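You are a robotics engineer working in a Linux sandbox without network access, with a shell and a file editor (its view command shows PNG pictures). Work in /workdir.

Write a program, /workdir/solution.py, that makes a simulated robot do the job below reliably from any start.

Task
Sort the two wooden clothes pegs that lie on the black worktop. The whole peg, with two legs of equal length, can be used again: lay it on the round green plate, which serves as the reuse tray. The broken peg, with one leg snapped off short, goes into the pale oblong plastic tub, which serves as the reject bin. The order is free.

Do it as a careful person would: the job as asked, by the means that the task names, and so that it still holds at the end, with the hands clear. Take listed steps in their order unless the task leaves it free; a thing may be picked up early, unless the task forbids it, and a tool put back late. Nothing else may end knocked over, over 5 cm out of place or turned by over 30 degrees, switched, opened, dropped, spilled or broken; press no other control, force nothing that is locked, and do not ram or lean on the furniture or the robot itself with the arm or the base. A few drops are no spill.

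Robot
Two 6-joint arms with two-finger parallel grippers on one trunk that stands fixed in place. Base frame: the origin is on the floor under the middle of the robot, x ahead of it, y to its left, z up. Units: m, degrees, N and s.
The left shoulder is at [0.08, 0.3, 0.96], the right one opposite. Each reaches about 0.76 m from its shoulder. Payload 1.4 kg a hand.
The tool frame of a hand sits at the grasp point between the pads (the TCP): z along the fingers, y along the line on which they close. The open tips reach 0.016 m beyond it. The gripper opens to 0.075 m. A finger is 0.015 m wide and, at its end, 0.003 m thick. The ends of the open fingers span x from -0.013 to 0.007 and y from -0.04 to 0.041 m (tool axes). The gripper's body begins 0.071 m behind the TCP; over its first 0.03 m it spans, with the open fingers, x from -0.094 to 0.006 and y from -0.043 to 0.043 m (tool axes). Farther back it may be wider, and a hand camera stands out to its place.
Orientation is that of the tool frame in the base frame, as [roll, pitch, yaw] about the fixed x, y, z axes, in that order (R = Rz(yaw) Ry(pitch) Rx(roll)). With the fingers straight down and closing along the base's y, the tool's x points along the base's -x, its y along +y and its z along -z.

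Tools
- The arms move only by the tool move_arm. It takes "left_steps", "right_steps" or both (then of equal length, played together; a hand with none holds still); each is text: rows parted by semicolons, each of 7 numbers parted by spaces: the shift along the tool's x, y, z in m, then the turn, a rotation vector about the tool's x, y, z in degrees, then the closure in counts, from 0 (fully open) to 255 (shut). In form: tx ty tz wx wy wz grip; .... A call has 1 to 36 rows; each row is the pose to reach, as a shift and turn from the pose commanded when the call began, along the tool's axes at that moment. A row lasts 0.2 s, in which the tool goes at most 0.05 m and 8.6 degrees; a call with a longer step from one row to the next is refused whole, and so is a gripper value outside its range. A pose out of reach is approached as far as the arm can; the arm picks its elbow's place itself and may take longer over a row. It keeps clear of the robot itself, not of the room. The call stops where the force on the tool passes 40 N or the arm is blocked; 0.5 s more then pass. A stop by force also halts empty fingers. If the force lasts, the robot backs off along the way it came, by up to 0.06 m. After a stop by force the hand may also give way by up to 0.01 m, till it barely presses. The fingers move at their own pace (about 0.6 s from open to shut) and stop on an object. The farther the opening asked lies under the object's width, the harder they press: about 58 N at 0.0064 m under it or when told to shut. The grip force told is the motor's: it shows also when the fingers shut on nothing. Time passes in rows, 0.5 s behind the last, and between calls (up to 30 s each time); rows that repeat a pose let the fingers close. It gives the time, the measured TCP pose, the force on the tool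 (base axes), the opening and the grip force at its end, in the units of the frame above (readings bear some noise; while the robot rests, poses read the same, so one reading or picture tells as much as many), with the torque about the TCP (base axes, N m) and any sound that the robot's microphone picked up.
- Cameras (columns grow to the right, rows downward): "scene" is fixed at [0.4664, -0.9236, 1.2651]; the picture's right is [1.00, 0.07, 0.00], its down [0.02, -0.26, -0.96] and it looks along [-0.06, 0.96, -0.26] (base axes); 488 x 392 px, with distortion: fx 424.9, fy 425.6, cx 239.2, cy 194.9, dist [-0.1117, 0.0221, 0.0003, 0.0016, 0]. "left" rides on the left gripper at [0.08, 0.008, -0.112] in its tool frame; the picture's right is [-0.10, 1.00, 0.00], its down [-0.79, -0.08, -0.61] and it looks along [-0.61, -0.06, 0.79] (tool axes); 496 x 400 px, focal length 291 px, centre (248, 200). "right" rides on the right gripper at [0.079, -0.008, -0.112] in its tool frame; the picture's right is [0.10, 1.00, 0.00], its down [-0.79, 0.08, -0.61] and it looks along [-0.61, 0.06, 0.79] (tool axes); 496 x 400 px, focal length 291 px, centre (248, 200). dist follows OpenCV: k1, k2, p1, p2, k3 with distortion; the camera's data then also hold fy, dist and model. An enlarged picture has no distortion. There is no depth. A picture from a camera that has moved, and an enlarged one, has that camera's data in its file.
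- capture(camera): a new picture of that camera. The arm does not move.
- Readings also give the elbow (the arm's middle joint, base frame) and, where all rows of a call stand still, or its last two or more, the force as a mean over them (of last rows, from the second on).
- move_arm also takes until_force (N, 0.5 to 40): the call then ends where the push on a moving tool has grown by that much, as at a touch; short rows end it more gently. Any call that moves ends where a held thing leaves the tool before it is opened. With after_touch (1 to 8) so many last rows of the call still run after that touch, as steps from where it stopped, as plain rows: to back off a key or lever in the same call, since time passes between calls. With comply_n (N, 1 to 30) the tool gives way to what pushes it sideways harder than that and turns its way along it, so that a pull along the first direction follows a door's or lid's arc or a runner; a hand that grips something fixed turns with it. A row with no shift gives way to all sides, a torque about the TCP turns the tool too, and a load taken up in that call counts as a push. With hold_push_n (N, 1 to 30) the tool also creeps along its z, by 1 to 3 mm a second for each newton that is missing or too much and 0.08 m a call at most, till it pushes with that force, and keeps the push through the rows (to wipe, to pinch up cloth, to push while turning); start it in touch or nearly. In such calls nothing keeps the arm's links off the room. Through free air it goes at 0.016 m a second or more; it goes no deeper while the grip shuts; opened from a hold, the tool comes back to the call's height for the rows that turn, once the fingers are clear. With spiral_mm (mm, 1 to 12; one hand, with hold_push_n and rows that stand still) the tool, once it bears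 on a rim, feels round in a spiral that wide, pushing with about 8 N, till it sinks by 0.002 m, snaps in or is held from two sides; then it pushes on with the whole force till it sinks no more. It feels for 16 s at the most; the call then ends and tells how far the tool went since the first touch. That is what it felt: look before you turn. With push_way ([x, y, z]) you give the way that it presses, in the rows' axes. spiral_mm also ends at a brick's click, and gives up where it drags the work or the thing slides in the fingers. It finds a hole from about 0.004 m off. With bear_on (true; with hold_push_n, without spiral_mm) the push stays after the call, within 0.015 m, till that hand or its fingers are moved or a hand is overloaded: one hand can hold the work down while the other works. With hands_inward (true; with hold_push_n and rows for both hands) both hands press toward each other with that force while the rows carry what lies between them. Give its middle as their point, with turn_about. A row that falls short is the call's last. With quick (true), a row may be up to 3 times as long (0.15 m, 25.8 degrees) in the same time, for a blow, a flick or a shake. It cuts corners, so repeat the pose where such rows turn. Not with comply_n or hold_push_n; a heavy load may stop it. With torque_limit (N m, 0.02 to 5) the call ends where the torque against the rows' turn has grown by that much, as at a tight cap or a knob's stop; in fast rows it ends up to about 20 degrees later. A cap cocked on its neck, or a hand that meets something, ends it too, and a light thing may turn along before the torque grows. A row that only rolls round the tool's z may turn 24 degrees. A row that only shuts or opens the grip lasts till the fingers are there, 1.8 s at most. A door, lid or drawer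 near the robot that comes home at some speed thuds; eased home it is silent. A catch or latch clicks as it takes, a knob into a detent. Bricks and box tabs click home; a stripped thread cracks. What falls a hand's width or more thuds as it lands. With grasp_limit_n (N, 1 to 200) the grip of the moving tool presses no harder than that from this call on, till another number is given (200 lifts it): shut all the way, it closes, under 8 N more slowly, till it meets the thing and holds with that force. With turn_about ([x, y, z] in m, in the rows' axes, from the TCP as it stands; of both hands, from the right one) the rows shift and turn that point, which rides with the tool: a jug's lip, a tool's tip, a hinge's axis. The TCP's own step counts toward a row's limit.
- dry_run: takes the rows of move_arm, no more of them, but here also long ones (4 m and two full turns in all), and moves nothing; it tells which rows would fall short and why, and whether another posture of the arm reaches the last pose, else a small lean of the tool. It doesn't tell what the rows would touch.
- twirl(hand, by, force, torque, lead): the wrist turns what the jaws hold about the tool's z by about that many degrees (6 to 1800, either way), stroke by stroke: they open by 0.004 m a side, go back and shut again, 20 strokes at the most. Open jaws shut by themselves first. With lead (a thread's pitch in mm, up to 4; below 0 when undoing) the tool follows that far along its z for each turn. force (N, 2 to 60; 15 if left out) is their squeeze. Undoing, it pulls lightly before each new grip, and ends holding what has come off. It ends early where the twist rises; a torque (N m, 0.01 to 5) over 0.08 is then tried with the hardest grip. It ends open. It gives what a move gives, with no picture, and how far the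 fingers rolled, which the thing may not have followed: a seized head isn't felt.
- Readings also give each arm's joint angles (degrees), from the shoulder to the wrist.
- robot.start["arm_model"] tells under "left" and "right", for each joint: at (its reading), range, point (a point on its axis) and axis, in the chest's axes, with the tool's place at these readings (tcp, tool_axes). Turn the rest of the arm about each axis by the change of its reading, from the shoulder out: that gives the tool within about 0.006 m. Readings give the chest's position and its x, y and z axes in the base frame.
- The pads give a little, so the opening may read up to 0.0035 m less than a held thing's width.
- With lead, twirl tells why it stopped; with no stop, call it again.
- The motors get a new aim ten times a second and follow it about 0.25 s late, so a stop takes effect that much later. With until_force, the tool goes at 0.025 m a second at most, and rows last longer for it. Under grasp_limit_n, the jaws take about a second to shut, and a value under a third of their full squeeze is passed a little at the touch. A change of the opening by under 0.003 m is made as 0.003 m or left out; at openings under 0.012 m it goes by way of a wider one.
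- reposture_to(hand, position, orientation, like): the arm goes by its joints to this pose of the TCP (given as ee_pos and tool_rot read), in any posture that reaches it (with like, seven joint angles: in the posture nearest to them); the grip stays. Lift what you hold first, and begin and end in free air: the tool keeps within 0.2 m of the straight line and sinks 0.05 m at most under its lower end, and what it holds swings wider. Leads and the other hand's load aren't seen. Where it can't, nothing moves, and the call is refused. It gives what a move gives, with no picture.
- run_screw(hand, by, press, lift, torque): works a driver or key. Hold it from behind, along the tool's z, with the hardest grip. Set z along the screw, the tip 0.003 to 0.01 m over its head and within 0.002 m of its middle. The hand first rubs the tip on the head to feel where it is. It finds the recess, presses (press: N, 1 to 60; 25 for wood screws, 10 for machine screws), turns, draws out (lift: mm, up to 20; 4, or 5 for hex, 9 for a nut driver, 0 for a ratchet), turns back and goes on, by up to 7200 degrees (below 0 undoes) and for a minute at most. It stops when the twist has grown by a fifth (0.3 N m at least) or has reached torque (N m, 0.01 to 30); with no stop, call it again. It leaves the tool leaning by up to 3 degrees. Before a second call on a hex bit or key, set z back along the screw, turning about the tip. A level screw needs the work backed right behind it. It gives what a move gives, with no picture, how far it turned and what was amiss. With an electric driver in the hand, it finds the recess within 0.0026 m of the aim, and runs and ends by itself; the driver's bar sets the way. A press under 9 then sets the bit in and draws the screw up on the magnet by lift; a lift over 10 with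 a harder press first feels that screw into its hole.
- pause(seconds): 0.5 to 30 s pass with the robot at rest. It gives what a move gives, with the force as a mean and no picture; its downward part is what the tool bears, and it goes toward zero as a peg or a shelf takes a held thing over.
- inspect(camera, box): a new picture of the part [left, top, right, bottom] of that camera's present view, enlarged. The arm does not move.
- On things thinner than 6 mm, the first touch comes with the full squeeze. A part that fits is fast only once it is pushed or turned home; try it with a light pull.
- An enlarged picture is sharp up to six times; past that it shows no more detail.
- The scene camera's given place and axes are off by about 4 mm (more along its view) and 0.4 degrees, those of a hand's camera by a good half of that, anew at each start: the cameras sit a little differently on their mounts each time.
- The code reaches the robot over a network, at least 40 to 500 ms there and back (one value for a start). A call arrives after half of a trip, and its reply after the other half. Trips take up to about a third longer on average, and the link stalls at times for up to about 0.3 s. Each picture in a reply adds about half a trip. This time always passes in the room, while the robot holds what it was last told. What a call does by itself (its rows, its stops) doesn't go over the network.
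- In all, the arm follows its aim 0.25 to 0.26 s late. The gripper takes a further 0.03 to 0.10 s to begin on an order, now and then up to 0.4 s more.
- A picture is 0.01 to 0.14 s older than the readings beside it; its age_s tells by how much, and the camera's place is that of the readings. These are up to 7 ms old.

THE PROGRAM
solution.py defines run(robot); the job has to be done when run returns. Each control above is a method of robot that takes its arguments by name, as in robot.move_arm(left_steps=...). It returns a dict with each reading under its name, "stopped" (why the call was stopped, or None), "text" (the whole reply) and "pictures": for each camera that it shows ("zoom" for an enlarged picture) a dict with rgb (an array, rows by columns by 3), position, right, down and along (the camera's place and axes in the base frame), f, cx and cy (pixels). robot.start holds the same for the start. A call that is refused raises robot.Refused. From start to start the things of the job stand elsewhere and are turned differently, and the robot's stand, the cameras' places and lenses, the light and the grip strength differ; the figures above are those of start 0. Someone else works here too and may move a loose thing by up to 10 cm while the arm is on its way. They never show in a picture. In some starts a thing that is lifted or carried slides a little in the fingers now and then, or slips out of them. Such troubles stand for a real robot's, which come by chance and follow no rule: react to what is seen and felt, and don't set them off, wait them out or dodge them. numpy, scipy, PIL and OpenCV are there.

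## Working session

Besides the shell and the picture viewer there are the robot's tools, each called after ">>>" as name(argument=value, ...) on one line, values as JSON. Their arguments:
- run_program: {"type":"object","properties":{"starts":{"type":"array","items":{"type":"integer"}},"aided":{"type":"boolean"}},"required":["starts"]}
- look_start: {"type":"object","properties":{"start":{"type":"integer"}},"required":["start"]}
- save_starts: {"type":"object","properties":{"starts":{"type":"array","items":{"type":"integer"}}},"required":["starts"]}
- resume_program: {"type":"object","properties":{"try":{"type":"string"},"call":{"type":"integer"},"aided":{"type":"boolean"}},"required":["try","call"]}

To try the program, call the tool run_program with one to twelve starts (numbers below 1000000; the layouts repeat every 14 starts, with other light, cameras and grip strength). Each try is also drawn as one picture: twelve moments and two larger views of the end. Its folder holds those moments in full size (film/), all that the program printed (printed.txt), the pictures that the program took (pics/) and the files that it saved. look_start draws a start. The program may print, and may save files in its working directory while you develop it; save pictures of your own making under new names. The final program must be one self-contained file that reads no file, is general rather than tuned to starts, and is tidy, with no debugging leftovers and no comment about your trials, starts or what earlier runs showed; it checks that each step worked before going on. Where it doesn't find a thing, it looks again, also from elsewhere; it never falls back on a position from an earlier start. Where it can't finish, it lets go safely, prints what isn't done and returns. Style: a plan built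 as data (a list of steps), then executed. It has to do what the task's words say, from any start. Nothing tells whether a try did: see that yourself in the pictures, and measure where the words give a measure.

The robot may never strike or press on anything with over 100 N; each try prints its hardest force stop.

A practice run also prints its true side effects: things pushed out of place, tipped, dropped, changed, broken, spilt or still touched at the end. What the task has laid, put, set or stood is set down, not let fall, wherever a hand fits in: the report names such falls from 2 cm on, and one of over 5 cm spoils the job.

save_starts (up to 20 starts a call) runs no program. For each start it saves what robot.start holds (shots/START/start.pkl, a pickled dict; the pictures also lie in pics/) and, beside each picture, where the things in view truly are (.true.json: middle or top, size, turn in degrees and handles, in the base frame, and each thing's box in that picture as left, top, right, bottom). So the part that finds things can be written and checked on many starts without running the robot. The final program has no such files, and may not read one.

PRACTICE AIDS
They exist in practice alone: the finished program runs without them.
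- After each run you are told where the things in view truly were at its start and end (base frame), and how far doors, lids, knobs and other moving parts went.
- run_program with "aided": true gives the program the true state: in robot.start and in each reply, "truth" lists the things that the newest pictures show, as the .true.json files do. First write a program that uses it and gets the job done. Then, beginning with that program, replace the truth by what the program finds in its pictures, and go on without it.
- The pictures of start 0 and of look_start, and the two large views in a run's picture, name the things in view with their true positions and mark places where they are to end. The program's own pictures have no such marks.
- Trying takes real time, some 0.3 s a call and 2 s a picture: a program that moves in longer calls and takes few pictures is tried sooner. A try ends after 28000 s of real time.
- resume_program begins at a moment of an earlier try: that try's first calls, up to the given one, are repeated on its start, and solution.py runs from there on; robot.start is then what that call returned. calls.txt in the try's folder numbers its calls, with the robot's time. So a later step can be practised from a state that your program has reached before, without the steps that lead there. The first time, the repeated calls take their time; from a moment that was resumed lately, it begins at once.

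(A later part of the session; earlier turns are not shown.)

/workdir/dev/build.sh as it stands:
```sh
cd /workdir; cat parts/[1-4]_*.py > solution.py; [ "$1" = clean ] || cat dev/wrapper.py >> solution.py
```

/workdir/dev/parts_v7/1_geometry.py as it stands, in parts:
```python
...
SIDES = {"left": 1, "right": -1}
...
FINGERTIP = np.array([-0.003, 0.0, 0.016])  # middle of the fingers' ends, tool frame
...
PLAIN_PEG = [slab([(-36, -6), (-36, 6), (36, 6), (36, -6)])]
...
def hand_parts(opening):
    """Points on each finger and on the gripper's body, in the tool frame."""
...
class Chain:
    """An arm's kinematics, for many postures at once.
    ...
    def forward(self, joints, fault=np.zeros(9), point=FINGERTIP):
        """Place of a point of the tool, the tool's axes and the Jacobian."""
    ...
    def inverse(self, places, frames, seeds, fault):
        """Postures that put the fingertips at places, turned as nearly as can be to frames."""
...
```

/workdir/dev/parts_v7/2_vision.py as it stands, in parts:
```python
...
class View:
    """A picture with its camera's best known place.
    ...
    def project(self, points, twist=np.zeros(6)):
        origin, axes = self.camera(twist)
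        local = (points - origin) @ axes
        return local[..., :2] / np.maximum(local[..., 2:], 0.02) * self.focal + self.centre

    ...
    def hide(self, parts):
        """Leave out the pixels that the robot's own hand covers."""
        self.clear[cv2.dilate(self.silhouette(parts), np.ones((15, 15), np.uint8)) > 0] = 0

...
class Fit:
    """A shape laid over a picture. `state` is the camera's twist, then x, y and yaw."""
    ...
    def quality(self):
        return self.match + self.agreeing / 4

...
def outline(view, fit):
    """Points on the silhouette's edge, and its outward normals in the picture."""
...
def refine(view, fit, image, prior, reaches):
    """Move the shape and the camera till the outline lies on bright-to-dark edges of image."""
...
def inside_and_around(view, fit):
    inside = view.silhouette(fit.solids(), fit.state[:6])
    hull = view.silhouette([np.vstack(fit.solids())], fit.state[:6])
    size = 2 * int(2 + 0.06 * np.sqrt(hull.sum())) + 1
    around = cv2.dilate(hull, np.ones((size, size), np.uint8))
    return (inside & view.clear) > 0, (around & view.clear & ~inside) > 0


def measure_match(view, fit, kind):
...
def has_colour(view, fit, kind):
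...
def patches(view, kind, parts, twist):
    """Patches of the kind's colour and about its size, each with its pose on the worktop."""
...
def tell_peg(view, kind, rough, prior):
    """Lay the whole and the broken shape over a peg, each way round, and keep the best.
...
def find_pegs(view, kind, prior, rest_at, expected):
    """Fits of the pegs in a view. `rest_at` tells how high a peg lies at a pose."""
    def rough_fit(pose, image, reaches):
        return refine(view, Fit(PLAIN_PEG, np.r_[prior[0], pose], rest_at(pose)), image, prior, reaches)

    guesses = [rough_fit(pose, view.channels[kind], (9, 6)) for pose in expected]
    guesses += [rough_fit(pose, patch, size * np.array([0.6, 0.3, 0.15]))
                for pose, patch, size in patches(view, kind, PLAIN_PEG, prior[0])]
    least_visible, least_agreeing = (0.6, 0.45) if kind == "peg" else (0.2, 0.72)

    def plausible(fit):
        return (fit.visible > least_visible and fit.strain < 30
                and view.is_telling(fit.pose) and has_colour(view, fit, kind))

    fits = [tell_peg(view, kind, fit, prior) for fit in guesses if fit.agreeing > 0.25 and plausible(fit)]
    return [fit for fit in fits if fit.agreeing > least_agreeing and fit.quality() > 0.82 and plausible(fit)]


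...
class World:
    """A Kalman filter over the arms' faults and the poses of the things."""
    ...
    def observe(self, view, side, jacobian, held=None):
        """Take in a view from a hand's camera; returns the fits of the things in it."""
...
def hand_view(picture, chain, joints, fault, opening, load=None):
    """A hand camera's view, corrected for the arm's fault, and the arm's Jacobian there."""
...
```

View /workdir/dev/check72.png

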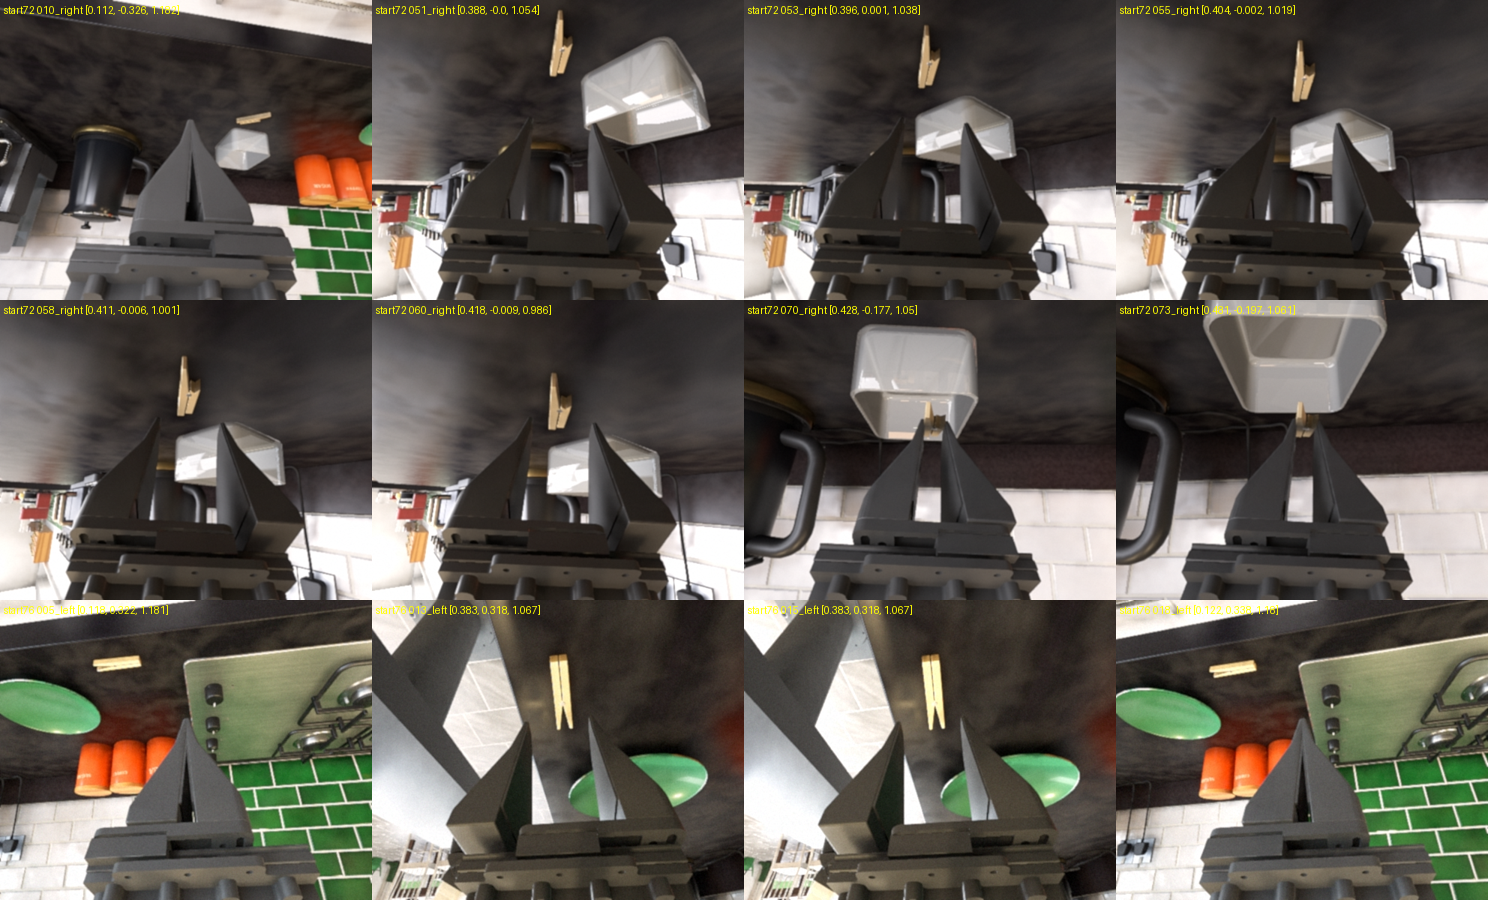

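```bash
cd /workdir && cat runs/025_start76/pics/013_left.json; echo; sed -n 1,30p runs/025_start76/calls.txt | tr '\n' ';'; echo; cat dev/replay.py; cat dev/wrapper.py; cat dev/mkresume.py | head -40
```

```text
{"position": [0.3833, 0.3181, 1.0666], "right": [0.99, -0.1345, 0.041], "down": [-0.1137, -0.5935, 0.7967], "along": [-0.0829, -0.7934, -0.6029], "f": 291.1, "cx": 248.0, "cy": 200.0, "age_s": 0.026}
1 3.0 s move_arm;2 3.1 s capture;3 6.4 s move_arm;4 6.5 s capture;5 10.8 s move_arm;6 10.9 s capture;7 14.2 s move_arm;8 14.3 s capture;9 20.6 s move_arm;10 20.8 s capture;11 22.6 s pause;12 22.7 s capture;13 28.1 s move_arm;14 28.2 s capture;15 34.3 s move_arm;16 34.4 s capture;17 36.3 s move_arm;18 36.4 s capture;19 38.2 s move_arm;20 38.4 s capture;21 40.3 s move_arm;22 41.6 s move_arm;23 42.8 s move_arm;24 45.0 s move_arm;25 47.1 s move_arm;26 52.4 s move_arm;27 52.5 s capture;28 57.9 s move_arm;29 58.0 s capture;30 60.7 s move_arm;
import sys,time,pickle,glob,os;sys.path.insert(0,'/workdir/dev')
os.environ['OMP_NUM_THREADS']='1';os.environ['OPENBLAS_NUM_THREADS']='1'
exec(open('/workdir/parts/1_geometry.py').read()+open('/workdir/parts/2_vision.py').read())
cv2.setNumThreads(1)
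from sheet import sheet
NAMES={'side plate':'plate','empty food tub':'tub','wooden clothes peg':'whole','broken clothes peg':'broken'}
def draw(view,pic,seen,label):
    im=pic['rgb'][...,::-1].copy()
    for n,f in seen.items():
        for q in view.project(outline(view,f)[0],f.state[:6]): cv2.circle(im,(int(q[0]+.5),int(q[1]+.5)),1,(255,0,255),-1)
    cv2.putText(im,label,(5,390),0,.6,(0,255,255),2);return im
def replay(run,upto=10**9):
    L=pickle.load(open('/workdir/runs/'+run+'/log.pkl','rb'));ch={s:Chain(L[0],s) for s in SIDES};W=World(ch);T={};out=[];lastheld=None
    for i,r in enumerate(L[:upto+1]):
        for t in r.get('truth',[]):
            if t['name'] in NAMES and 'centre' in t: T[NAMES[t['name']]]=np.r_[t['centre'][:2],np.radians(t['yaw']),t['centre'][2]]
        if 'joints' not in r: continue
        side=r['side'];pic=r['pictures'][side];t0=time.process_time()
        held=None
        if r['held']:
            tip=ch[side].forward(r['joints'],W[side])[0]
            held=lastheld or W.peg('whole' if 'whole' in T and np.linalg.norm(T['whole'][:2]-tip[:2])<.03 else 'broken')
            W.reset(held,np.r_[tip[:2],0],World.UNKNOWN)
        if lastheld and not held:
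            k='whole' if lastheld==W.peg('whole') else 'broken'
            W.reset(lastheld,T[k][:3]+[.004,-.003,.04],[.01,.01,.2])
        lastheld=held
        view,J=hand_view(pic,ch[side],r['joints'],W[side],r['opening'],r['load'])
        seen=W.observe(view,side,J,held);o=[];rec={}
        for n,f in seen.items():
            k=n if n in VESSELS else min([k for k in ('whole','broken') if k in T] or [None],key=lambda k:np.linalg.norm(T[k][:2]-W[n][:2]) if k else 0)
            d=W[n]-T[k][:3] if k in T else W[n]
            rec[n]=(k,d,f.visible,f.agreeing,f.match,f.strain,f.broken)
            o.append('%s%s(%.0f,%.0f,%s|%.0f %.0f %.0f s%.0f%s)'%((k or 'pe')[:2],'' if n in VESSELS else n[0],d[0]*1e3,d[1]*1e3,'' if n=='plate' else '%.0f'%np.degrees(wrap(d[2],np.pi)),f.visible*100,f.agreeing*100,f.match*100,f.strain,'' if n in VESSELS else ' b%.2f'%f.broken))
        out.append(dict(run=run,i=i,text='%3d %s%s %.1fs '%(i,side[0],'H' if held else ' ',time.process_time()-t0)+' '.join(o),im=draw(view,pic,seen,run.replace('start','')+' %d'%i),rec=rec,T=dict(T),tip=view.pivot,held=held))
    return out
def job(a):
    run,_,n=a.partition(':');return replay(run,int(n or 10**9))
if __name__=='__main__':
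    from multiprocessing import Pool
    q='-q' in sys.argv;A=[a for a in sys.argv[1:] if a!='-q']
    R=Pool(min(len(A),os.cpu_count())).map(job,A,1);pickle.dump(R,open('/workdir/dev/ims.pkl','wb'))
    if not q:
      for o in R:
        print(o[0]['run'])
        for x in o: print(x['text'])


# ===== development logging (not part of the final program) =====
import pickle as _pk, traceback as _tb
_run = run
class _Spy:
    def __init__(s, r): s.r=r; s.log=[r.start]; s.start=r.start; s.Refused=r.Refused; s.t=0
    def __getattr__(s, n):
        def call(**k):
            rep=getattr(s.r,n)(**k); s.t=rep.get('time',s.t)
            s.log.append({**rep,'call':n,'args':k})
            if rep.get('stopped'): print('STOPPED',len(s.log)-1,rep['stopped'])
            return rep
        return call
def run(robot):
    spy=_Spy(robot); notes=[]
    def note(*a): notes.append('%3d %5.1f '%(len(spy.log)-1,spy.t)+' '.join(str(x) for x in a))
    def wrapm(cls,name,after):
        f=getattr(cls,name)
        def g(self,*a,**k):
            try: r=f(self,*a,**k)
            except Exception as e: note('!!',name,repr(e)); raise
            after(self,r,*a,**k); return r
        setattr(cls,name,g)
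    def looked(arm,seen,*a,**k):
        spy.log[-1].update(side=arm.side,joints=arm.joints,opening=arm.opening,load=arm.load,held=arm.held,world=_before[0],tag=str(len(spy.log)-1))
        note('look',arm.side[0],np.round(arm.pose()[0],3),*['%s(%.3f,%.3f,%.0f|%.0f %.0f %.0f s%.0f%s)'%(n[:2],*arm.world[n][:2],np.degrees(arm.world[n][2]),f.visible*100,f.agreeing*100,f.match*100,f.strain,' b%.2f'%f.broken if n in PEGS else '') for n,f in _fits[0].items()])
    _before=[None]; _look=Arm.look
    def look(arm,*a,**k):
        _before[0]=_pk.dumps({k:v for k,v in arm.world.__dict__.items()}); return _look(arm,*a,**k)
    Arm.look=look
    _obs=World.observe;_fits=[None]
    def observe(w,*a,**k):
        _fits[0]=_obs(w,*a,**k);return _fits[0]
    World.observe=observe
    wrapm(Arm,'look',looked)
    def touched(arm,h,ap,sh,lo=None):
        t,f=arm.pose();note('touch h=%.1f'%(h*1000),'xy err',np.round((t-arm.pose(ap.down)[0])[:2]*1000,1),'pitch %.0f roll %.0f head %.0f'%(np.degrees(np.arctan2(-f[2,0],-f[2,2])),np.degrees(np.arcsin(f[2,1])),np.degrees(np.arctan2(-f[0,1],f[1,1]))),'cost %.1f'%ap.cost,'F',spy.log[-2].get(arm.side+'_ft_force'))
    wrapm(Arm,'touch',touched)
    wrapm(Arm,'set_grip',lambda arm,r,o,**k:note('grip',o,'->',arm.opening))
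    for n in ('survey','find','pick','carry','lay','confirm','recover','withdraw'):
        wrapm(Job,n,lambda j,r,*a,n=n:note('done',n,*a,j.arm.side))
    try: _run(spy)
    finally:
        _pk.dump(spy.log,open('log.pkl','wb')); open('notes.txt','w').write('\n'.join(notes)+'\n')
# practice only: build a solution.py that carries on from a look of an earlier try (whole peg already laid)
import pickle,sys,os
run,i=sys.argv[1],int(sys.argv[2])
L=pickle.load(open('/workdir/runs/%s/log.pkl'%run,'rb'))
base={k:L[0][k] for k in ('arm_model','chest position','chest axes')}
world=[r['world'] for r in L[i+1:] if 'world' in r][0]
os.system('sh /workdir/dev/build.sh')
open('/workdir/solution.py','a').write('''
_init=Job.__init__
def _resumed(job,robot):
    robot.start.update(%r); _init(job,robot); job.world.__dict__.update(_pk.loads(%r))
    job.names={s:job.world.peg(s) for s in DESTINATIONS}; job.arm=job.arms[1]
Job.__init__=_resumed
_plan=build_plan
def build_plan(): return _plan()[6:]
'''%(base,world))
```

```bash
cd /workdir && export OMP_NUM_THREADS=1 OPENBLAS_NUM_THREADS=1 && cat > dev/miss76.py <<'E'
import json
from PIL import Image
exec(open('/workdir/parts/1_geometry.py').read()+open('/workdir/parts/2_vision.py').read())
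def load(p):
    j=json.load(open(p+'.json'));j['rgb']=np.array(Image.open(p+'.png').convert('RGB'));return j
for n in ('013','015','021','023'):
    pic=load('runs/025_start76/pics/%s_left'%n)
    ax=np.c_[pic['right'],pic['down'],pic['along']]
    cam=np.array([[-0.10,1.0,0.0],[-0.79,-0.08,-0.61],[-0.61,-0.06,0.79]]).T
    frame=Rotation.from_matrix(ax@np.linalg.inv(cam)).as_matrix()
    tcp=np.array(pic['position'])-frame@[0.08,0.008,-0.112];tip=tcp+frame@FINGERTIP
    v=View(pic,tip);v.hide([(p-FINGERTIP)@frame.T+tip for p in hand_parts(0.04)])
    prior=(np.zeros(6),np.diag(1/np.r_[[.005]*3,np.radians([2]*3)]**2))
    print(n,'tip',tip.round(3),'dark',v.dark)
    for pose,patch,size in patches(v,'peg',PLAIN_PEG,prior[0]):
        r=refine(v,Fit(PLAIN_PEG,np.r_[prior[0],pose]),patch,prior,size*np.array([.6,.3,.15]))
        f=tell_peg(v,'peg',r,prior)
        ins,_=inside_and_around(v,f);R,G,B=v.rgb[ins].T+1
        if ins.sum(): print('  ',pose.round(3),'rough ag %.2f col %s'%(r.agreeing,has_colour(v,r,'peg')),'| vis %.2f ag %.2f m %.2f q %.2f s %.1f col %s'%(f.visible,f.agreeing,f.match,f.quality(),f.strain,has_colour(v,f,'peg')),np.median(v.rgb[ins],axis=0),f.pose.round(3))
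    print('  found',[(f.pose.round(3),round(f.quality(),2)) for f in find_pegs(v,'peg',prior,lambda p:0.0,[])])
E
python dev/miss76.py; python - <<'E'
from PIL import Image
ims=[Image.open(f'/workdir/runs/025_start76/pics/{n}_left.png').convert('RGB') for n in ('002','005','013','018','021','023')]
S=Image.new('RGB',(496*3,800))
for i,im in enumerate(ims): S.paste(im,(496*(i%3),400*(i//3)))
S.save('/workdir/dev/check76.png')
E
for n in 002 005 013 018 021 023; do cat runs/025_start76/pics/${n}_left.json; echo; done
```

```text
013 tip [0.372 0.204 0.965] dark 43.956825
   [ 0.635 -0.138  2.145] rough ag 0.66 col False | vis 0.00 ag 0.00 m 0.36 q 0.36 s 0.0 col False [79.87033 72.98687 66.23772] [ 0.68  -0.219  5.352]
   [0.345 0.256 1.486] rough ag 0.74 col True | vis 0.45 ag 0.55 m 0.50 q 0.64 s 0.0 col True [107.24512   94.29575   74.671234] [0.348 0.277 1.522]
   [0.376 0.198 1.522] rough ag 0.51 col True | vis 1.00 ag 0.97 m 0.89 q 1.13 s 3.5 col True [249.36679 231.65152 174.22916] [0.377 0.199 4.667]
   [ 0.281  0.271 -2.745] rough ag 0.42 col True | vis 0.68 ag 0.40 m 0.30 q 0.40 s 0.1 col True [241.85475 232.94528 225.85739] [ 0.258  0.257 -2.665]
   [ 0.317 -0.048  1.457] rough ag 0.83 col False | vis 0.64 ag 0.56 m 0.69 q 0.83 s 2.2 col True [239.42336 235.7571  234.73758] [ 0.322 -0.022  4.673]
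   [ 0.277  0.27  -2.571] rough ag 0.48 col True | vis 0.35 ag 0.40 m 0.64 q 0.74 s 0.0 col True [247.61024 238.78813 231.39603] [0.29  0.282 0.714]
  found [(array([0.377, 0.199, 4.667]), np.float64(1.13))]
015 tip [0.372 0.204 0.965] dark 48.291573
   [0.345 0.255 1.477] rough ag 0.88 col True | vis 0.30 ag 0.50 m 0.52 q 0.65 s 0.0 col True [115.63672 101.8284   80.59221] [0.347 0.277 4.689]
   [ 0.294  0.263 -2.67 ] rough ag 0.44 col False | vis 0.00 ag 0.00 m 0.40 q 0.40 s 0.0 col False [78.54457  73.33184  66.014465] [0.257 0.25  0.509]
   [0.376 0.198 1.519] rough ag 0.51 col True | vis 1.00 ag 0.95 m 0.89 q 1.12 s 3.5 col True [252.73451 247.31349 187.39026] [0.377 0.199 4.666]
   [ 0.281  0.27  -2.742] rough ag 0.44 col True | vis 0.68 ag 0.42 m 0.31 q 0.42 s 0.0 col True [253.52055 250.41463 242.84244] [ 0.259  0.258 -2.666]
   [ 0.318 -0.046  1.459] rough ag 0.83 col True | vis 0.68 ag 0.56 m 0.70 q 0.84 s 2.1 col True [253.63777 252.79195 251.59453] [ 0.322 -0.031  4.666]
  found [(array([0.377, 0.199, 4.666]), np.float64(1.12))]
021 tip [0.378 0.204 0.96 ] dark 42.910122
   [ 0.644 -0.137  1.976] rough ag 0.82 col False | vis 0.00 ag 0.00 m 0.30 q 0.30 s 0.0 col False [79.67708  72.33939  66.001724] [ 0.728 -0.285  5.177]
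   [0.349 0.259 1.358] rough ag 0.65 col True | vis 0.00 ag 0.00 m 0.44 q 0.44 s 0.0 col True [97.30607  85.679955 69.23125 ] [0.349 0.277 1.554]
   [0.35  0.265 1.122] rough ag 0.00 col True | vis 0.00 ag 0.00 m 0.41 q 0.41 s 0.0 col True [123.84299 109.31033  84.25232] [0.367 0.298 4.441]
   [0.376 0.199 1.518] rough ag 0.57 col True | vis 1.00 ag 1.00 m 0.89 q 1.14 s 2.3 col True [248.707   226.84283 170.34076] [0.376 0.198 4.67 ]
   [ 0.289  0.271 -2.706] rough ag 0.66 col False | vis 0.53 ag 0.48 m 0.59 q 0.71 s 0.0 col False [239.80171 230.99815 223.63608] [ 0.282  0.267 -2.672]
   [ 0.317 -0.063  1.452] rough ag 0.96 col True | vis 0.58 ag 0.64 m 0.72 q 0.88 s 0.6 col True [240.13307 236.4176  234.91316] [ 0.319 -0.051  4.661]
   [ 0.286  0.271 -2.575] rough ag 0.31 col True | vis 0.38 ag 0.47 m 0.72 q 0.84 s 0.0 col True [242.55376 233.6572  226.48917] [0.299 0.276 0.515]
  found [(array([0.376, 0.198, 4.67 ]), np.float64(1.14))]
023 tip [0.378 0.199 0.942] dark 41.662285
   [ 0.635 -0.124  2.225] rough ag 0.62 col False | vis 0.00 ag 0.00 m 0.38 q 0.38 s 0.0 col False [80.96246  73.902145 67.23356 ] [ 0.681 -0.202  5.566]
   [ 0.354  0.263 -2.484] rough ag 0.00 col False | vis 0.00 ag 0.00 m 0.57 q 0.57 s 0.0 col True [116.444565 102.08168   78.39244 ] [ 0.392  0.292 -2.433]
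   [0.37  0.203 1.657] rough ag 0.24 col True | vis 1.00 ag 0.66 m 0.59 q 0.76 s 0.2 col True [238.24568 216.61418 162.66464] [0.378 0.221 1.532]
   [0.376 0.2   1.528] rough ag 0.62 col True | vis 1.00 ag 0.97 m 0.89 q 1.13 s 1.9 col True [245.6749  221.73502 166.58136] [0.377 0.199 4.67 ]
   [ 0.3    0.272 -2.64 ] rough ag 0.89 col True | vis 0.32 ag 0.73 m 0.81 q 0.99 s 0.0 col True [243.58481 234.81009 227.83353] [0.3   0.273 0.49 ]
   [ 0.321 -0.041  1.453] rough ag 1.00 col False | vis 0.39 ag 0.91 m 0.73 q 0.96 s 0.1 col True [237.36404 234.0474  233.44041] [ 0.316 -0.038  1.548]
   [ 0.297  0.272 -2.544] rough ag 0.00 col False | vis 0.00 ag 0.00 m 0.29 q 0.29 s 0.0 col True [244.28275 235.17032 228.21579] [ 0.328  0.293 -2.613]
  found [(array([0.377, 0.199, 4.67 ]), np.float64(1.13))]
{"position": [0.135, 0.2021, 1.1862], "right": [0.3443, 0.938, 0.0415], "down": [0.3959, -0.1852, 0.8994], "along": [0.8513, -0.2932, -0.4351], "f": 291.1, "cx": 248.0, "cy": 200.0, "age_s": 0.029}
{"position": [0.1184, 0.3219, 1.1811], "right": [0.1383, 0.9884, 0.0622], "down": [0.3857, -0.1116, 0.9158], "along": [0.9122, -0.1026, -0.3967], "f": 291.1, "cx": 248.0, "cy": 200.0, "age_s": 0.044}
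{"position": [0.3833, 0.3181, 1.0666], "right": [0.99, -0.1345, 0.041], "down": [-0.1137, -0.5935, 0.7967], "along": [-0.0829, -0.7934, -0.6029], "f": 291.1, "cx": 248.0, "cy": 200.0, "age_s": 0.026}
{"position": [0.1218, 0.3384, 1.1797], "right": [0.1938, 0.9789, 0.0647], "down": [0.3854, -0.1366, 0.9126], "along": [0.9022, -0.152, -0.4037], "f": 291.1, "cx": 248.0, "cy": 200.0, "age_s": 0.021}
{"position": [0.3905, 0.3185, 1.0605], "right": [0.9887, -0.1442, 0.0421], "down": [-0.1192, -0.583, 0.8037], "along": [-0.0913, -0.7997, -0.5935], "f": 291.1, "cx": 248.0, "cy": 200.0, "age_s": 0.033}
{"position": [0.3899, 0.3139, 1.042], "right": [0.9885, -0.1438, 0.0477], "down": [-0.1234, -0.5811, 0.8045], "along": [-0.088, -0.801, -0.5921], "f": 291.1, "cx": 248.0, "cy": 200.0, "age_s": 0.031}
```

View /workdir/dev/check76.png

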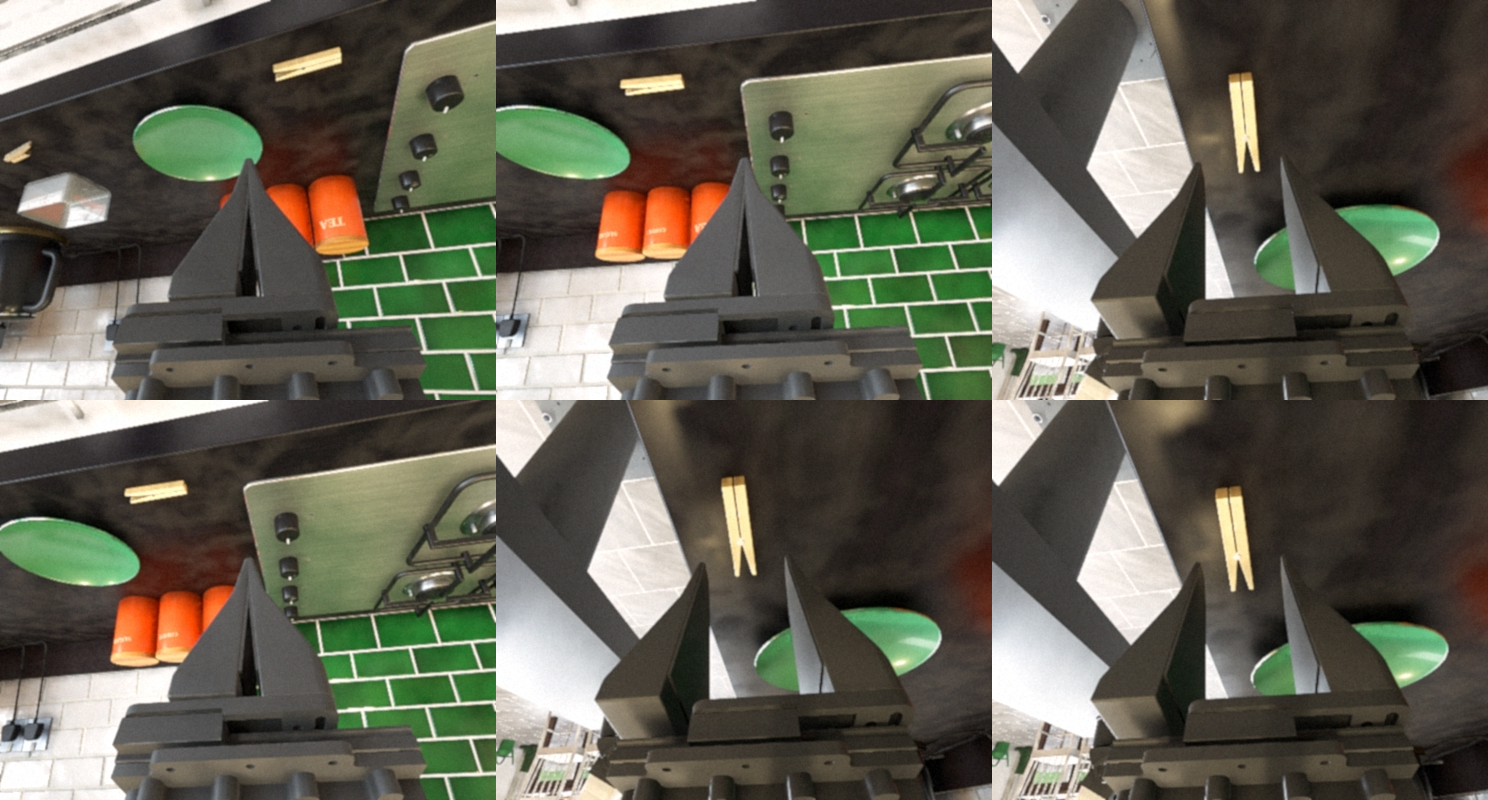

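>>> save_starts(starts=[76])

```text
shots/76: start.pkl, pics/000_scene.true.json, pics/000_right.true.json, pics/000_left.true.json
```

```bash
cd /workdir && export OMP_NUM_THREADS=1 OPENBLAS_NUM_THREADS=1 && cat > dev/cleanreplay.py <<'E'
# replay the pictures of a try without log: joints are recovered from the camera's given place
import json,pickle,sys,os,glob
from PIL import Image
exec(open('/workdir/parts/1_geometry.py').read()+open('/workdir/parts/2_vision.py').read())
def load(p):
    j=json.load(open(p+'.json'));j['rgb']=np.array(Image.open(p+'.png').convert('RGB'));return j
def axes(p): return Rotation.from_matrix(np.c_[p['right'],p['down'],p['along']]).as_matrix()
def frames(run,start):
    S=pickle.load(open('/workdir/shots/%d/start.pkl'%start,'rb'));ch={s:Chain(S,s) for s in SIDES};mount={};q={}
    for s in SIDES:
        q[s]=np.radians(S[s+'_joint angles'])[ch[s].real];tip,fr,_=ch[s].forward(q[s]);p=S['pictures'][s]
        mount[s]=(fr.T@(np.array(p['position'])-tip),fr.T@axes(p))
    out=[]
    for f in sorted(glob.glob('/workdir/runs/%s/pics/*.png'%run)):
        n,s=os.path.basename(f)[:-4].split('_')
        if n=='000' or s not in SIDES: continue
        p=load(f[:-4]);fr=axes(p)@mount[s][1].T;tip=np.array(p['position'])-fr@mount[s][0]
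        q[s]=ch[s].inverse(tip,fr[None],q[s],np.zeros(9))[0];out.append((n,s,p,q[s].copy()))
    return ch,out
if __name__=='__main__':
    ch,F=frames(sys.argv[1],int(sys.argv[2]));W=World(ch);openings=[float(x) for x in sys.argv[3:]]
    for (n,s,p,q),o in zip(F,openings):
        v,J=hand_view(p,ch[s],q,W[s],o)
        _fp=find_pegs
        def find_pegs(*a):
            r=_fp(*a);print('     cand',a[1],[(f.pose.round(3),round(f.quality(),2),round(f.strain,1)) for f in r]);return r
        seen=W.observe(v,s,J);find_pegs=_fp
        print(n,s,{k:(W[k].round(3).tolist(),'v%.2f a%.2f m%.2f s%.1f b%.3f'%(f.visible,f.agreeing,f.match,f.strain,f.broken)) for k,f in seen.items()},np.degrees(W[s][:6]).round(1))
E
python dev/cleanreplay.py 025_start76 76 0 0 0 0 0.04 0.04 0 0.04
```

```text
     cand peg [(array([ 0.371, -0.251,  1.712]), np.float64(1.13), np.float64(0.3)), (array([0.369, 0.194, 4.686]), np.float64(1.15), np.float64(2.1)), (array([ 0.371, -0.251,  1.71 ]), np.float64(1.13), np.float64(0.3)), (array([0.369, 0.194, 4.686]), np.float64(1.17), np.float64(2.1))]
002 left {'plate': ([0.452, 0.019, -0.119], 'v0.87 a1.00 m0.95 s0.3 b0.000'), 'first peg': ([0.371, 0.194, 4.677], 'v1.00 a0.96 m0.93 s2.1 b-0.107'), 'second peg': ([0.373, -0.252, 1.72], 'v0.97 a0.93 m0.90 s0.3 b0.071')} [ 0.  -0.2 -0.1 -0.4 -0.2  0.5]
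     cand peg [(array([0.371, 0.197, 4.708]), np.float64(1.16), np.float64(0.5)), (array([0.371, 0.197, 4.709]), np.float64(1.17), np.float64(0.5)), (array([0.371, 0.197, 4.708]), np.float64(1.16), np.float64(0.5))]
005 left {'plate': ([0.456, 0.027, -0.118], 'v0.82 a1.00 m0.94 s0.3 b0.000'), 'first peg': ([0.37, 0.197, 4.709], 'v1.00 a1.00 m0.92 s0.5 b-0.096')} [-0.  -0.1 -0.  -0.1  0.4  2.4]
     cand peg [(array([0.359, 0.196, 4.746]), np.float64(1.18), np.float64(0.3)), (array([ 0.389, -0.246,  1.783]), np.float64(1.19), np.float64(0.1)), (array([0.359, 0.196, 4.746]), np.float64(1.19), np.float64(0.3)), (array([ 0.389, -0.246,  1.783]), np.float64(1.19), np.float64(0.1)), (array([0.359, 0.196, 4.744]), np.float64(1.18), np.float64(0.3))]
007 right {'plate': ([0.458, 0.021, -0.34], 'v0.89 a1.00 m0.96 s2.7 b0.000'), 'tub': ([0.51, -0.28, 1.626], 'v1.00 a1.00 m0.91 s1.9 b0.000'), 'first peg': ([0.371, 0.194, 4.711], 'v0.96 a0.98 m0.94 s0.3 b-0.039'), 'second peg': ([0.39, -0.246, 1.762], 'v1.00 a0.97 m0.94 s0.1 b0.126')} [-0.2  1.2  0.5  2.5  1.1 -0.4]
     cand peg [(array([ 0.388, -0.251,  1.755]), np.float64(1.19), np.float64(0.1)), (array([ 0.388, -0.251,  1.756]), np.float64(1.19), np.float64(0.1)), (array([ 0.388, -0.251,  1.755]), np.float64(1.19), np.float64(0.1))]
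010 right {'plate': ([0.457, 0.015, -0.388], 'v0.74 a1.00 m0.97 s0.2 b0.000'), 'tub': ([0.507, -0.286, 1.623], 'v0.76 a1.00 m0.92 s0.7 b0.000'), 'second peg': ([0.388, -0.251, 1.756], 'v1.00 a1.00 m0.94 s0.1 b0.087')} [-0.1  0.3  0.4  3.7  0.9  0.1]
     cand peg []
013 left {'plate': ([0.459, 0.015, -0.406], 'v0.58 a0.96 m0.85 s2.7 b0.000')} [ 0.2  0.3  0.7 -1.   1.   2.5]
     cand peg [(array([ 0.321, -0.083,  4.702]), np.float64(0.83), np.float64(0.0))]
015 left {'plate': ([0.46, 0.015, -0.418], 'v0.58 a0.98 m0.84 s1.1 b0.000')} [ 0.2  0.2  0.8 -1.   1.1  2.6]
     cand peg [(array([0.373, 0.188, 4.683]), np.float64(1.11), np.float64(0.4)), (array([0.373, 0.188, 4.685]), np.float64(1.12), np.float64(0.4)), (array([0.373, 0.188, 4.683]), np.float64(1.11), np.float64(0.4))]
018 left {'plate': ([0.46, 0.017, -0.446], 'v0.90 a1.00 m0.94 s0.1 b0.000'), 'first peg': ([0.373, 0.189, 4.696], 'v1.00 a0.84 m0.91 s0.4 b-0.088')} [ 0.2  0.1  1.2 -1.2  1.   2.6]
     cand peg [(array([0.371, 0.188, 4.721]), np.float64(1.07), np.float64(0.4)), (array([0.371, 0.188, 4.721]), np.float64(1.07), np.float64(0.4))]
021 left {'plate': ([0.46, 0.017, -0.421], 'v0.57 a0.98 m0.82 s0.8 b0.000'), 'first peg': ([0.372, 0.188, 4.711], 'v1.00 a0.84 m0.86 s0.4 b-0.160')} [ 0.2  0.   1.1 -1.   0.9  2.5]
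```

```bash
cd /workdir && export OMP_NUM_THREADS=1 OPENBLAS_NUM_THREADS=1 && cat > dev/miss76b.py <<'E'
src=open('/workdir/dev/cleanreplay.py').read().split("if __name__")[0];exec(src)
ch,F=frames('025_start76',76);W=World(ch);ims=[]
for (n,s,p,q),o in zip(F,[0,0,0,0,.04,.04,0,.04]):
    v,J=hand_view(p,ch[s],q,W[s],o)
    _tp=tell_peg
    def tell_peg(view,kind,rough,prior):
        f=_tp(view,kind,rough,prior)
        if n in('013','021'):
            print(n,'rough',rough.pose.round(3),'ag %.2f'%rough.agreeing,'->',f.pose.round(3),'v%.2f a%.2f m%.2f s%.1f'%(f.visible,f.agreeing,f.match,f.strain),has_colour(view,f,kind))
            if abs(f.pose[1]-.19)<.03:
                im=cv2.resize(p['rgb'][40:220,180:320,::-1].copy(),None,fx=3,fy=3)
                for g,c in((rough,(255,0,0)),(f,(255,0,255))):
                    for z in view.project(outline(view,g)[0],g.state[:6]): cv2.circle(im,(int((z[0]+.5-180)*3),int((z[1]+.5-40)*3)),1,c,-1)
                ims.append(im)
        return f
    _rf=refine
    def refine(view,fit,image,prior,reaches):
        r=_rf(view,fit,image,prior,reaches)
        if n=='013' and fit.parts is PLAIN_PEG: print('   plain',fit.pose.round(3),np.round(reaches,1),'->',r.pose.round(3),'v%.2f a%.2f s%.1f'%(r.visible,r.agreeing,r.strain),has_colour(view,r,'peg'))
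        return r
    W.observe(v,s,J);tell_peg=_tp;refine=_rf
cv2.imwrite('/workdir/dev/v.png',np.hstack(ims))
E
python dev/miss76b.py
```

```text
   plain [0.372 0.19  4.706] [9 6] -> [0.372 0.187 4.712] v1.00 a0.24 s3.8 True
   plain [ 0.39  -0.251  1.757] [9 6] -> [ 0.39  -0.251  1.757] v0.00 a0.00 s0.0 False
   plain [ 0.634 -0.12   2.188] [9.4 4.7 2.4] -> [ 0.645 -0.134  2.257] v0.79 a0.63 s0.0 False
   plain [0.336 0.248 1.528] [40.8 20.4 10.2] -> [0.337 0.263 1.528] v0.41 a0.70 s0.1 True
   plain [0.371 0.19  1.56 ] [26.4 13.2  6.6] -> [0.372 0.185 1.555] v1.00 a0.23 s4.5 True
   plain [ 0.269  0.26  -2.71 ] [40.5 20.2 10.1] -> [ 0.265  0.254 -2.616] v0.53 a0.54 s0.3 False
   plain [ 0.321 -0.057  1.499] [10.1  5.   2.5] -> [ 0.321 -0.078  1.572] v0.71 a0.73 s0.0 False
   plain [ 0.266  0.259 -2.539] [41.6 20.8 10.4] -> [ 0.28   0.275 -2.307] v0.38 a0.26 s0.3 True
021 rough [0.372 0.188 4.734] ag 0.52 -> [0.371 0.188 4.721] v1.00 a0.84 m0.86 s0.4 True
021 rough [0.372 0.186 1.597] ag 0.40 -> [0.371 0.188 4.721] v1.00 a0.83 m0.86 s0.4 True
```

View /workdir/dev/v.png

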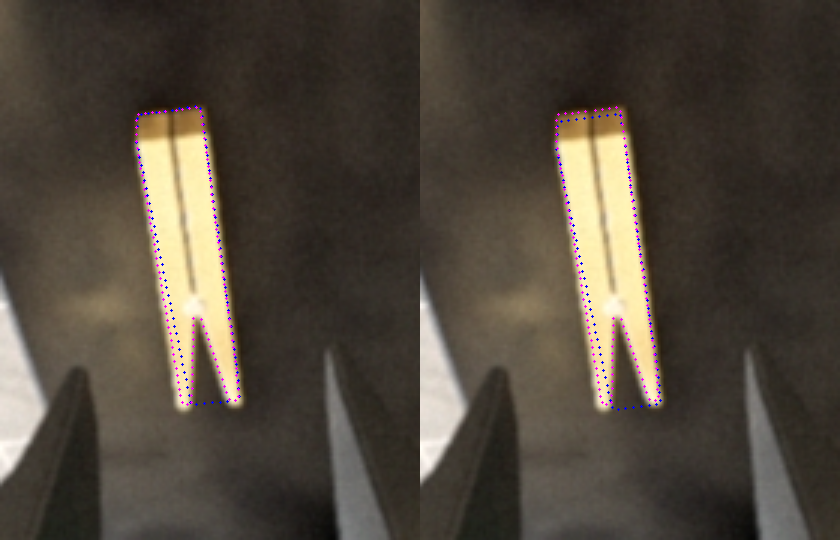

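```bash
cd /workdir && export OMP_NUM_THREADS=1 OPENBLAS_NUM_THREADS=1 && cat dev/stats.py; ls runs/*/log.pkl | wc -l; ls -d runs/*/ | sed 's/runs.//; s/_start.*//' | uniq -c | tr '\n' ' '
R=$(ls runs/01[67]*/log.pkl runs/023*/log.pkl runs/01[1-3]*/log.pkl 2>/dev/null | cut -d/ -f2); echo $R | wc -w
(time python dev/replay.py -q $R) 2>&1 | tail -4; cp dev/ims.pkl dev/ims_before.pkl; python dev/stats.py | tail -30
```

```text
import pickle,numpy as np
R=pickle.load(open('/workdir/dev/ims.pkl','rb'))
good={};bad=[]
for o in R:
  for x in o:
    for n,(k,d,vis,ag,ma,st,br) in x['rec'].items():
        if k not in x['T']: continue
        wrong=np.linalg.norm(d[:2])>.04 or (n!='plate' and abs((d[2]+np.pi/2)%np.pi-np.pi/2)>.25)
        if wrong: bad.append('%s %d %s d(%.0f,%.0f,%.0f) v%.0f a%.0f m%.0f s%.0f'%(x['run'],x['i'],n,d[0]*1e3,d[1]*1e3,np.degrees((d[2]+np.pi/2)%np.pi-np.pi/2),vis*100,ag*100,ma*100,st))
        else: good.setdefault(k+('' if k in('plate','tub') or x['T'][k][3]<.917 else '_in'),[]).append((np.linalg.norm(d[:2])*1e3,vis*100,ag*100,ma*100,st,br*100))
for k,v in good.items():
    print(k,len(v),'err/vis/agree/match/strain/broken pct 0,5,50,95,100:',*[np.round(np.percentile(c,[0,5,50,95,100])).astype(int) for c in np.array(v).T])
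print(len(bad));print('\n'.join(bad[:45]))
72
      1 002       3 003       1 004       1 005       3 006       1 007       6 008       7 009       1 010       1 011       8 012       6 013       6 014       3 015      10 016       4 017       1 018       1 019       1 020       1 021       1 022      12 023      12 024      12 025 40

real	4m2.451s
user	7m51.949s
sys	0m2.802s
plate 795 err/vis/agree/match/strain/broken pct 0,5,50,95,100: [ 0  1  5 12 20] [ 17  32  76 100 100] [ 51  96 100 100 100] [42 87 95 97 98] [ 0  0  0  5 16] [0 0 0 0 0]
whole 241 err/vis/agree/match/strain/broken pct 0,5,50,95,100: [ 0  1  5 12 23] [ 65 100 100 100 100] [ 64  79  98 100 100] [78 85 92 95 96] [0 0 0 2 5] [-44 -37 -13  -2  35]
tub 673 err/vis/agree/match/strain/broken pct 0,5,50,95,100: [ 0  1  5 11 22] [ 17  31  76 100 100] [ 77  92 100 100 100] [73 87 93 96 98] [0 0 0 3 8] [0 0 0 0 0]
broken 258 err/vis/agree/match/strain/broken pct 0,5,50,95,100: [ 0  2  5 15 21] [ 67 100 100 100 100] [ 67  79  97 100 100] [64 81 92 95 96] [0 0 0 1 2] [  1   4  33  82 179]
whole_in 309 err/vis/agree/match/strain/broken pct 0,5,50,95,100: [ 0  1  5 14 22] [ 62  84 100 100 100] [ 52  60  87 100 100] [69 73 84 91 94] [0 0 0 0 0] [-25 -15  -2   2  27]
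broken_in 57 err/vis/agree/match/strain/broken pct 0,5,50,95,100: [ 1  1  5  7 16] [ 25  32  82 100 100] [ 73  87  94 100 100] [80 81 86 91 95] [0 0 0 0 0] [ 4 12 31 55 59]
3
016_start36 25 tub d(-5,22,89) v54 a76 m84 s2
016_start36 35 tub d(-3,21,90) v53 a60 m82 s1
023_start49 4 tub d(-4,10,-84) v44 a80 m92 s0
```

```bash
cd /workdir && export OMP_NUM_THREADS=1 OPENBLAS_NUM_THREADS=1 && python - <<'E'
p='parts/2_vision.py';s=open(p).read()
old='''    fits = [tell_peg(view, kind, fit, prior) for fit in guesses if fit.agreeing > 0.25 and plausible(fit)]
'''
new='''    def promising(fit):
        return plausible(fit) and (fit.agreeing > 0.25 or measure_match(view, fit, kind).match > 0.55)

    fits = [tell_peg(view, kind, fit, prior) for fit in guesses if promising(fit)]
'''
assert old in s
open(p,'w').write(s.replace(old,new))
E
python dev/cleanreplay.py 025_start76 76 0 0 0 0 0.04 0.04 0 0.04 | grep -v cand | cut -c1-230
R=$(ls runs/01[67]*/log.pkl runs/023*/log.pkl runs/01[1-3]*/log.pkl 2>/dev/null | cut -d/ -f2)
(time python dev/replay.py -q $R) 2>&1 | tail -4; python dev/stats.py | tail -30
python - <<'E'
import pickle,numpy as np
A=pickle.load(open('/workdir/dev/ims_before.pkl','rb'));B=pickle.load(open('/workdir/dev/ims.pkl','rb'))
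for a,b in zip(A,B):
    for x,y in zip(a,b):
        if set(x['rec'])!=set(y['rec']): print('DIFF',x['run'],x['text'],'=>',y['text'])
        for n,r in y['rec'].items():
            if r[0]=='whole' and r[6]>0.02 and y['T']['whole'][3]<.917: print('SIGN',y['run'],y['text'])
E
```

```text
002 left {'plate': ([0.452, 0.019, -0.119], 'v0.87 a1.00 m0.95 s0.3 b0.000'), 'first peg': ([0.371, 0.194, 4.677], 'v1.00 a0.96 m0.93 s2.1 b-0.107'), 'second peg': ([0.373, -0.252, 1.72], 'v0.97 a0.93 m0.90 s0.3 b0.071')} [ 0.  -0
005 left {'plate': ([0.456, 0.027, -0.118], 'v0.82 a1.00 m0.94 s0.3 b0.000'), 'first peg': ([0.37, 0.197, 4.709], 'v1.00 a1.00 m0.92 s0.5 b-0.096')} [-0.  -0.1 -0.  -0.1  0.4  2.4]
007 right {'plate': ([0.458, 0.021, -0.34], 'v0.89 a1.00 m0.96 s2.7 b0.000'), 'tub': ([0.51, -0.28, 1.626], 'v1.00 a1.00 m0.91 s1.9 b0.000'), 'first peg': ([0.371, 0.194, 4.711], 'v0.96 a0.98 m0.94 s0.3 b-0.039'), 'second peg': ([
010 right {'plate': ([0.457, 0.015, -0.388], 'v0.74 a1.00 m0.97 s0.2 b0.000'), 'tub': ([0.507, -0.286, 1.623], 'v0.76 a1.00 m0.92 s0.7 b0.000'), 'second peg': ([0.388, -0.251, 1.756], 'v1.00 a1.00 m0.94 s0.1 b0.087')} [-0.1  0.3  
013 left {'plate': ([0.459, 0.015, -0.417], 'v0.58 a0.96 m0.85 s2.7 b0.000'), 'first peg': ([0.372, 0.188, 4.697], 'v1.00 a0.79 m0.87 s0.7 b-0.195')} [ 0.   0.3  0.7 -1.1  0.8  2.2]
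015 left {'plate': ([0.46, 0.015, -0.414], 'v0.58 a0.96 m0.85 s1.5 b0.000'), 'first peg': ([0.372, 0.187, 4.697], 'v1.00 a0.74 m0.86 s0.6 b-0.205')} [ 0.1  0.3  0.8 -1.1  0.8  2.2]
018 left {'plate': ([0.459, 0.017, 0.03], 'v0.90 a1.00 m0.94 s0.2 b0.000'), 'first peg': ([0.372, 0.188, 4.695], 'v1.00 a0.86 m0.91 s0.4 b-0.081')} [ 0.1  0.1  1.  -1.1  0.7  2.3]
021 left {'plate': ([0.46, 0.016, 0.319], 'v0.58 a0.96 m0.82 s1.3 b0.000'), 'first peg': ([0.372, 0.188, 4.707], 'v1.00 a0.93 m0.87 s0.4 b-0.171')} [ 0.1 -0.   1.1 -1.1  0.8  2.3]

real	3m38.098s
user	7m4.522s
sys	0m1.618s
plate 795 err/vis/agree/match/strain/broken pct 0,5,50,95,100: [ 0  1  5 12 20] [ 17  32  76 100 100] [ 51  96 100 100 100] [42 87 95 97 98] [ 0  0  0  5 16] [0 0 0 0 0]
whole 241 err/vis/agree/match/strain/broken pct 0,5,50,95,100: [ 0  1  5 12 23] [ 65 100 100 100 100] [ 64  79  98 100 100] [78 85 92 95 96] [0 0 0 2 5] [-44 -37 -13  -2  35]
tub 673 err/vis/agree/match/strain/broken pct 0,5,50,95,100: [ 0  1  5 11 22] [ 17  31  76 100 100] [ 77  92 100 100 100] [73 87 93 96 98] [0 0 0 3 8] [0 0 0 0 0]
broken 258 err/vis/agree/match/strain/broken pct 0,5,50,95,100: [ 0  2  5 15 21] [ 67 100 100 100 100] [ 67  79  97 100 100] [64 81 92 95 96] [0 0 0 1 2] [  1   4  33  82 179]
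whole_in 310 err/vis/agree/match/strain/broken pct 0,5,50,95,100: [ 0  1  5 14 22] [ 62  84 100 100 100] [ 52  60  87 100 100] [69 73 84 91 94] [0 0 0 0 0] [-25 -16  -2   2  27]
broken_in 57 err/vis/agree/match/strain/broken pct 0,5,50,95,100: [ 1  1  5  7 16] [ 25  32  82 100 100] [ 73  87  94 100 100] [80 81 86 91 95] [0 0 0 0 0] [ 4 12 31 55 59]
5
016_start36 25 tub d(-5,22,89) v54 a76 m84 s2
016_start36 35 tub d(-3,21,90) v53 a60 m82 s1
016_start40 41 second peg d(20,-65,23) v77 a70 m81 s0
016_start40 50 second peg d(8,-61,15) v89 a61 m68 s0
023_start49 4 tub d(-4,10,-84) v44 a80 m92 s0
DIFF 016_start37  79 l  0.3s pl(-2,-2,|87 100 95 s0) =>  79 l  0.4s pl(-3,-2,|87 100 95 s0) whf(5,-12,4|100 54 69 s0 b0.02)
SIGN 016_start39  16 l  0.2s whf(-3,-7,-0|100 80 84 s0 b0.07)
SIGN 016_start39  18 l  0.2s whf(-3,-6,0|94 79 81 s0 b0.16)
SIGN 016_start39  20 l  0.2s whf(-3,-5,0|93 79 80 s0 b0.35)
DIFF 016_start40  41 r  0.4s pl(1,-0,|17 100 97 s0) tu(2,3,-1|38 97 94 s0) brf(6,3,0|100 97 93 s0 b0.37) =>  41 r  0.3s pl(0,-1,|17 100 97 s0) tu(2,3,-1|38 97 94 s0) brf(6,3,0|100 97 93 s0 b0.38) whs(20,-65,23|77 70 81 s0 b-0.03)
DIFF 016_start40  50 rH 0.3s pl(1,1,|20 100 97 s0) tu(3,3,-0|78 96 93 s0) =>  50 rH 0.4s pl(1,1,|20 100 97 s0) tu(3,3,-0|78 96 93 s0) whs(8,-61,15|89 61 68 s0 b-0.17)
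DIFF 017_start32 109 r  0.2s  => 109 r  0.2s pl(-2,1,|17 100 61 s0)
DIFF 017_start32 189 r  0.2s pl(-2,0,|17 100 68 s0) => 189 r  0.1s 
```

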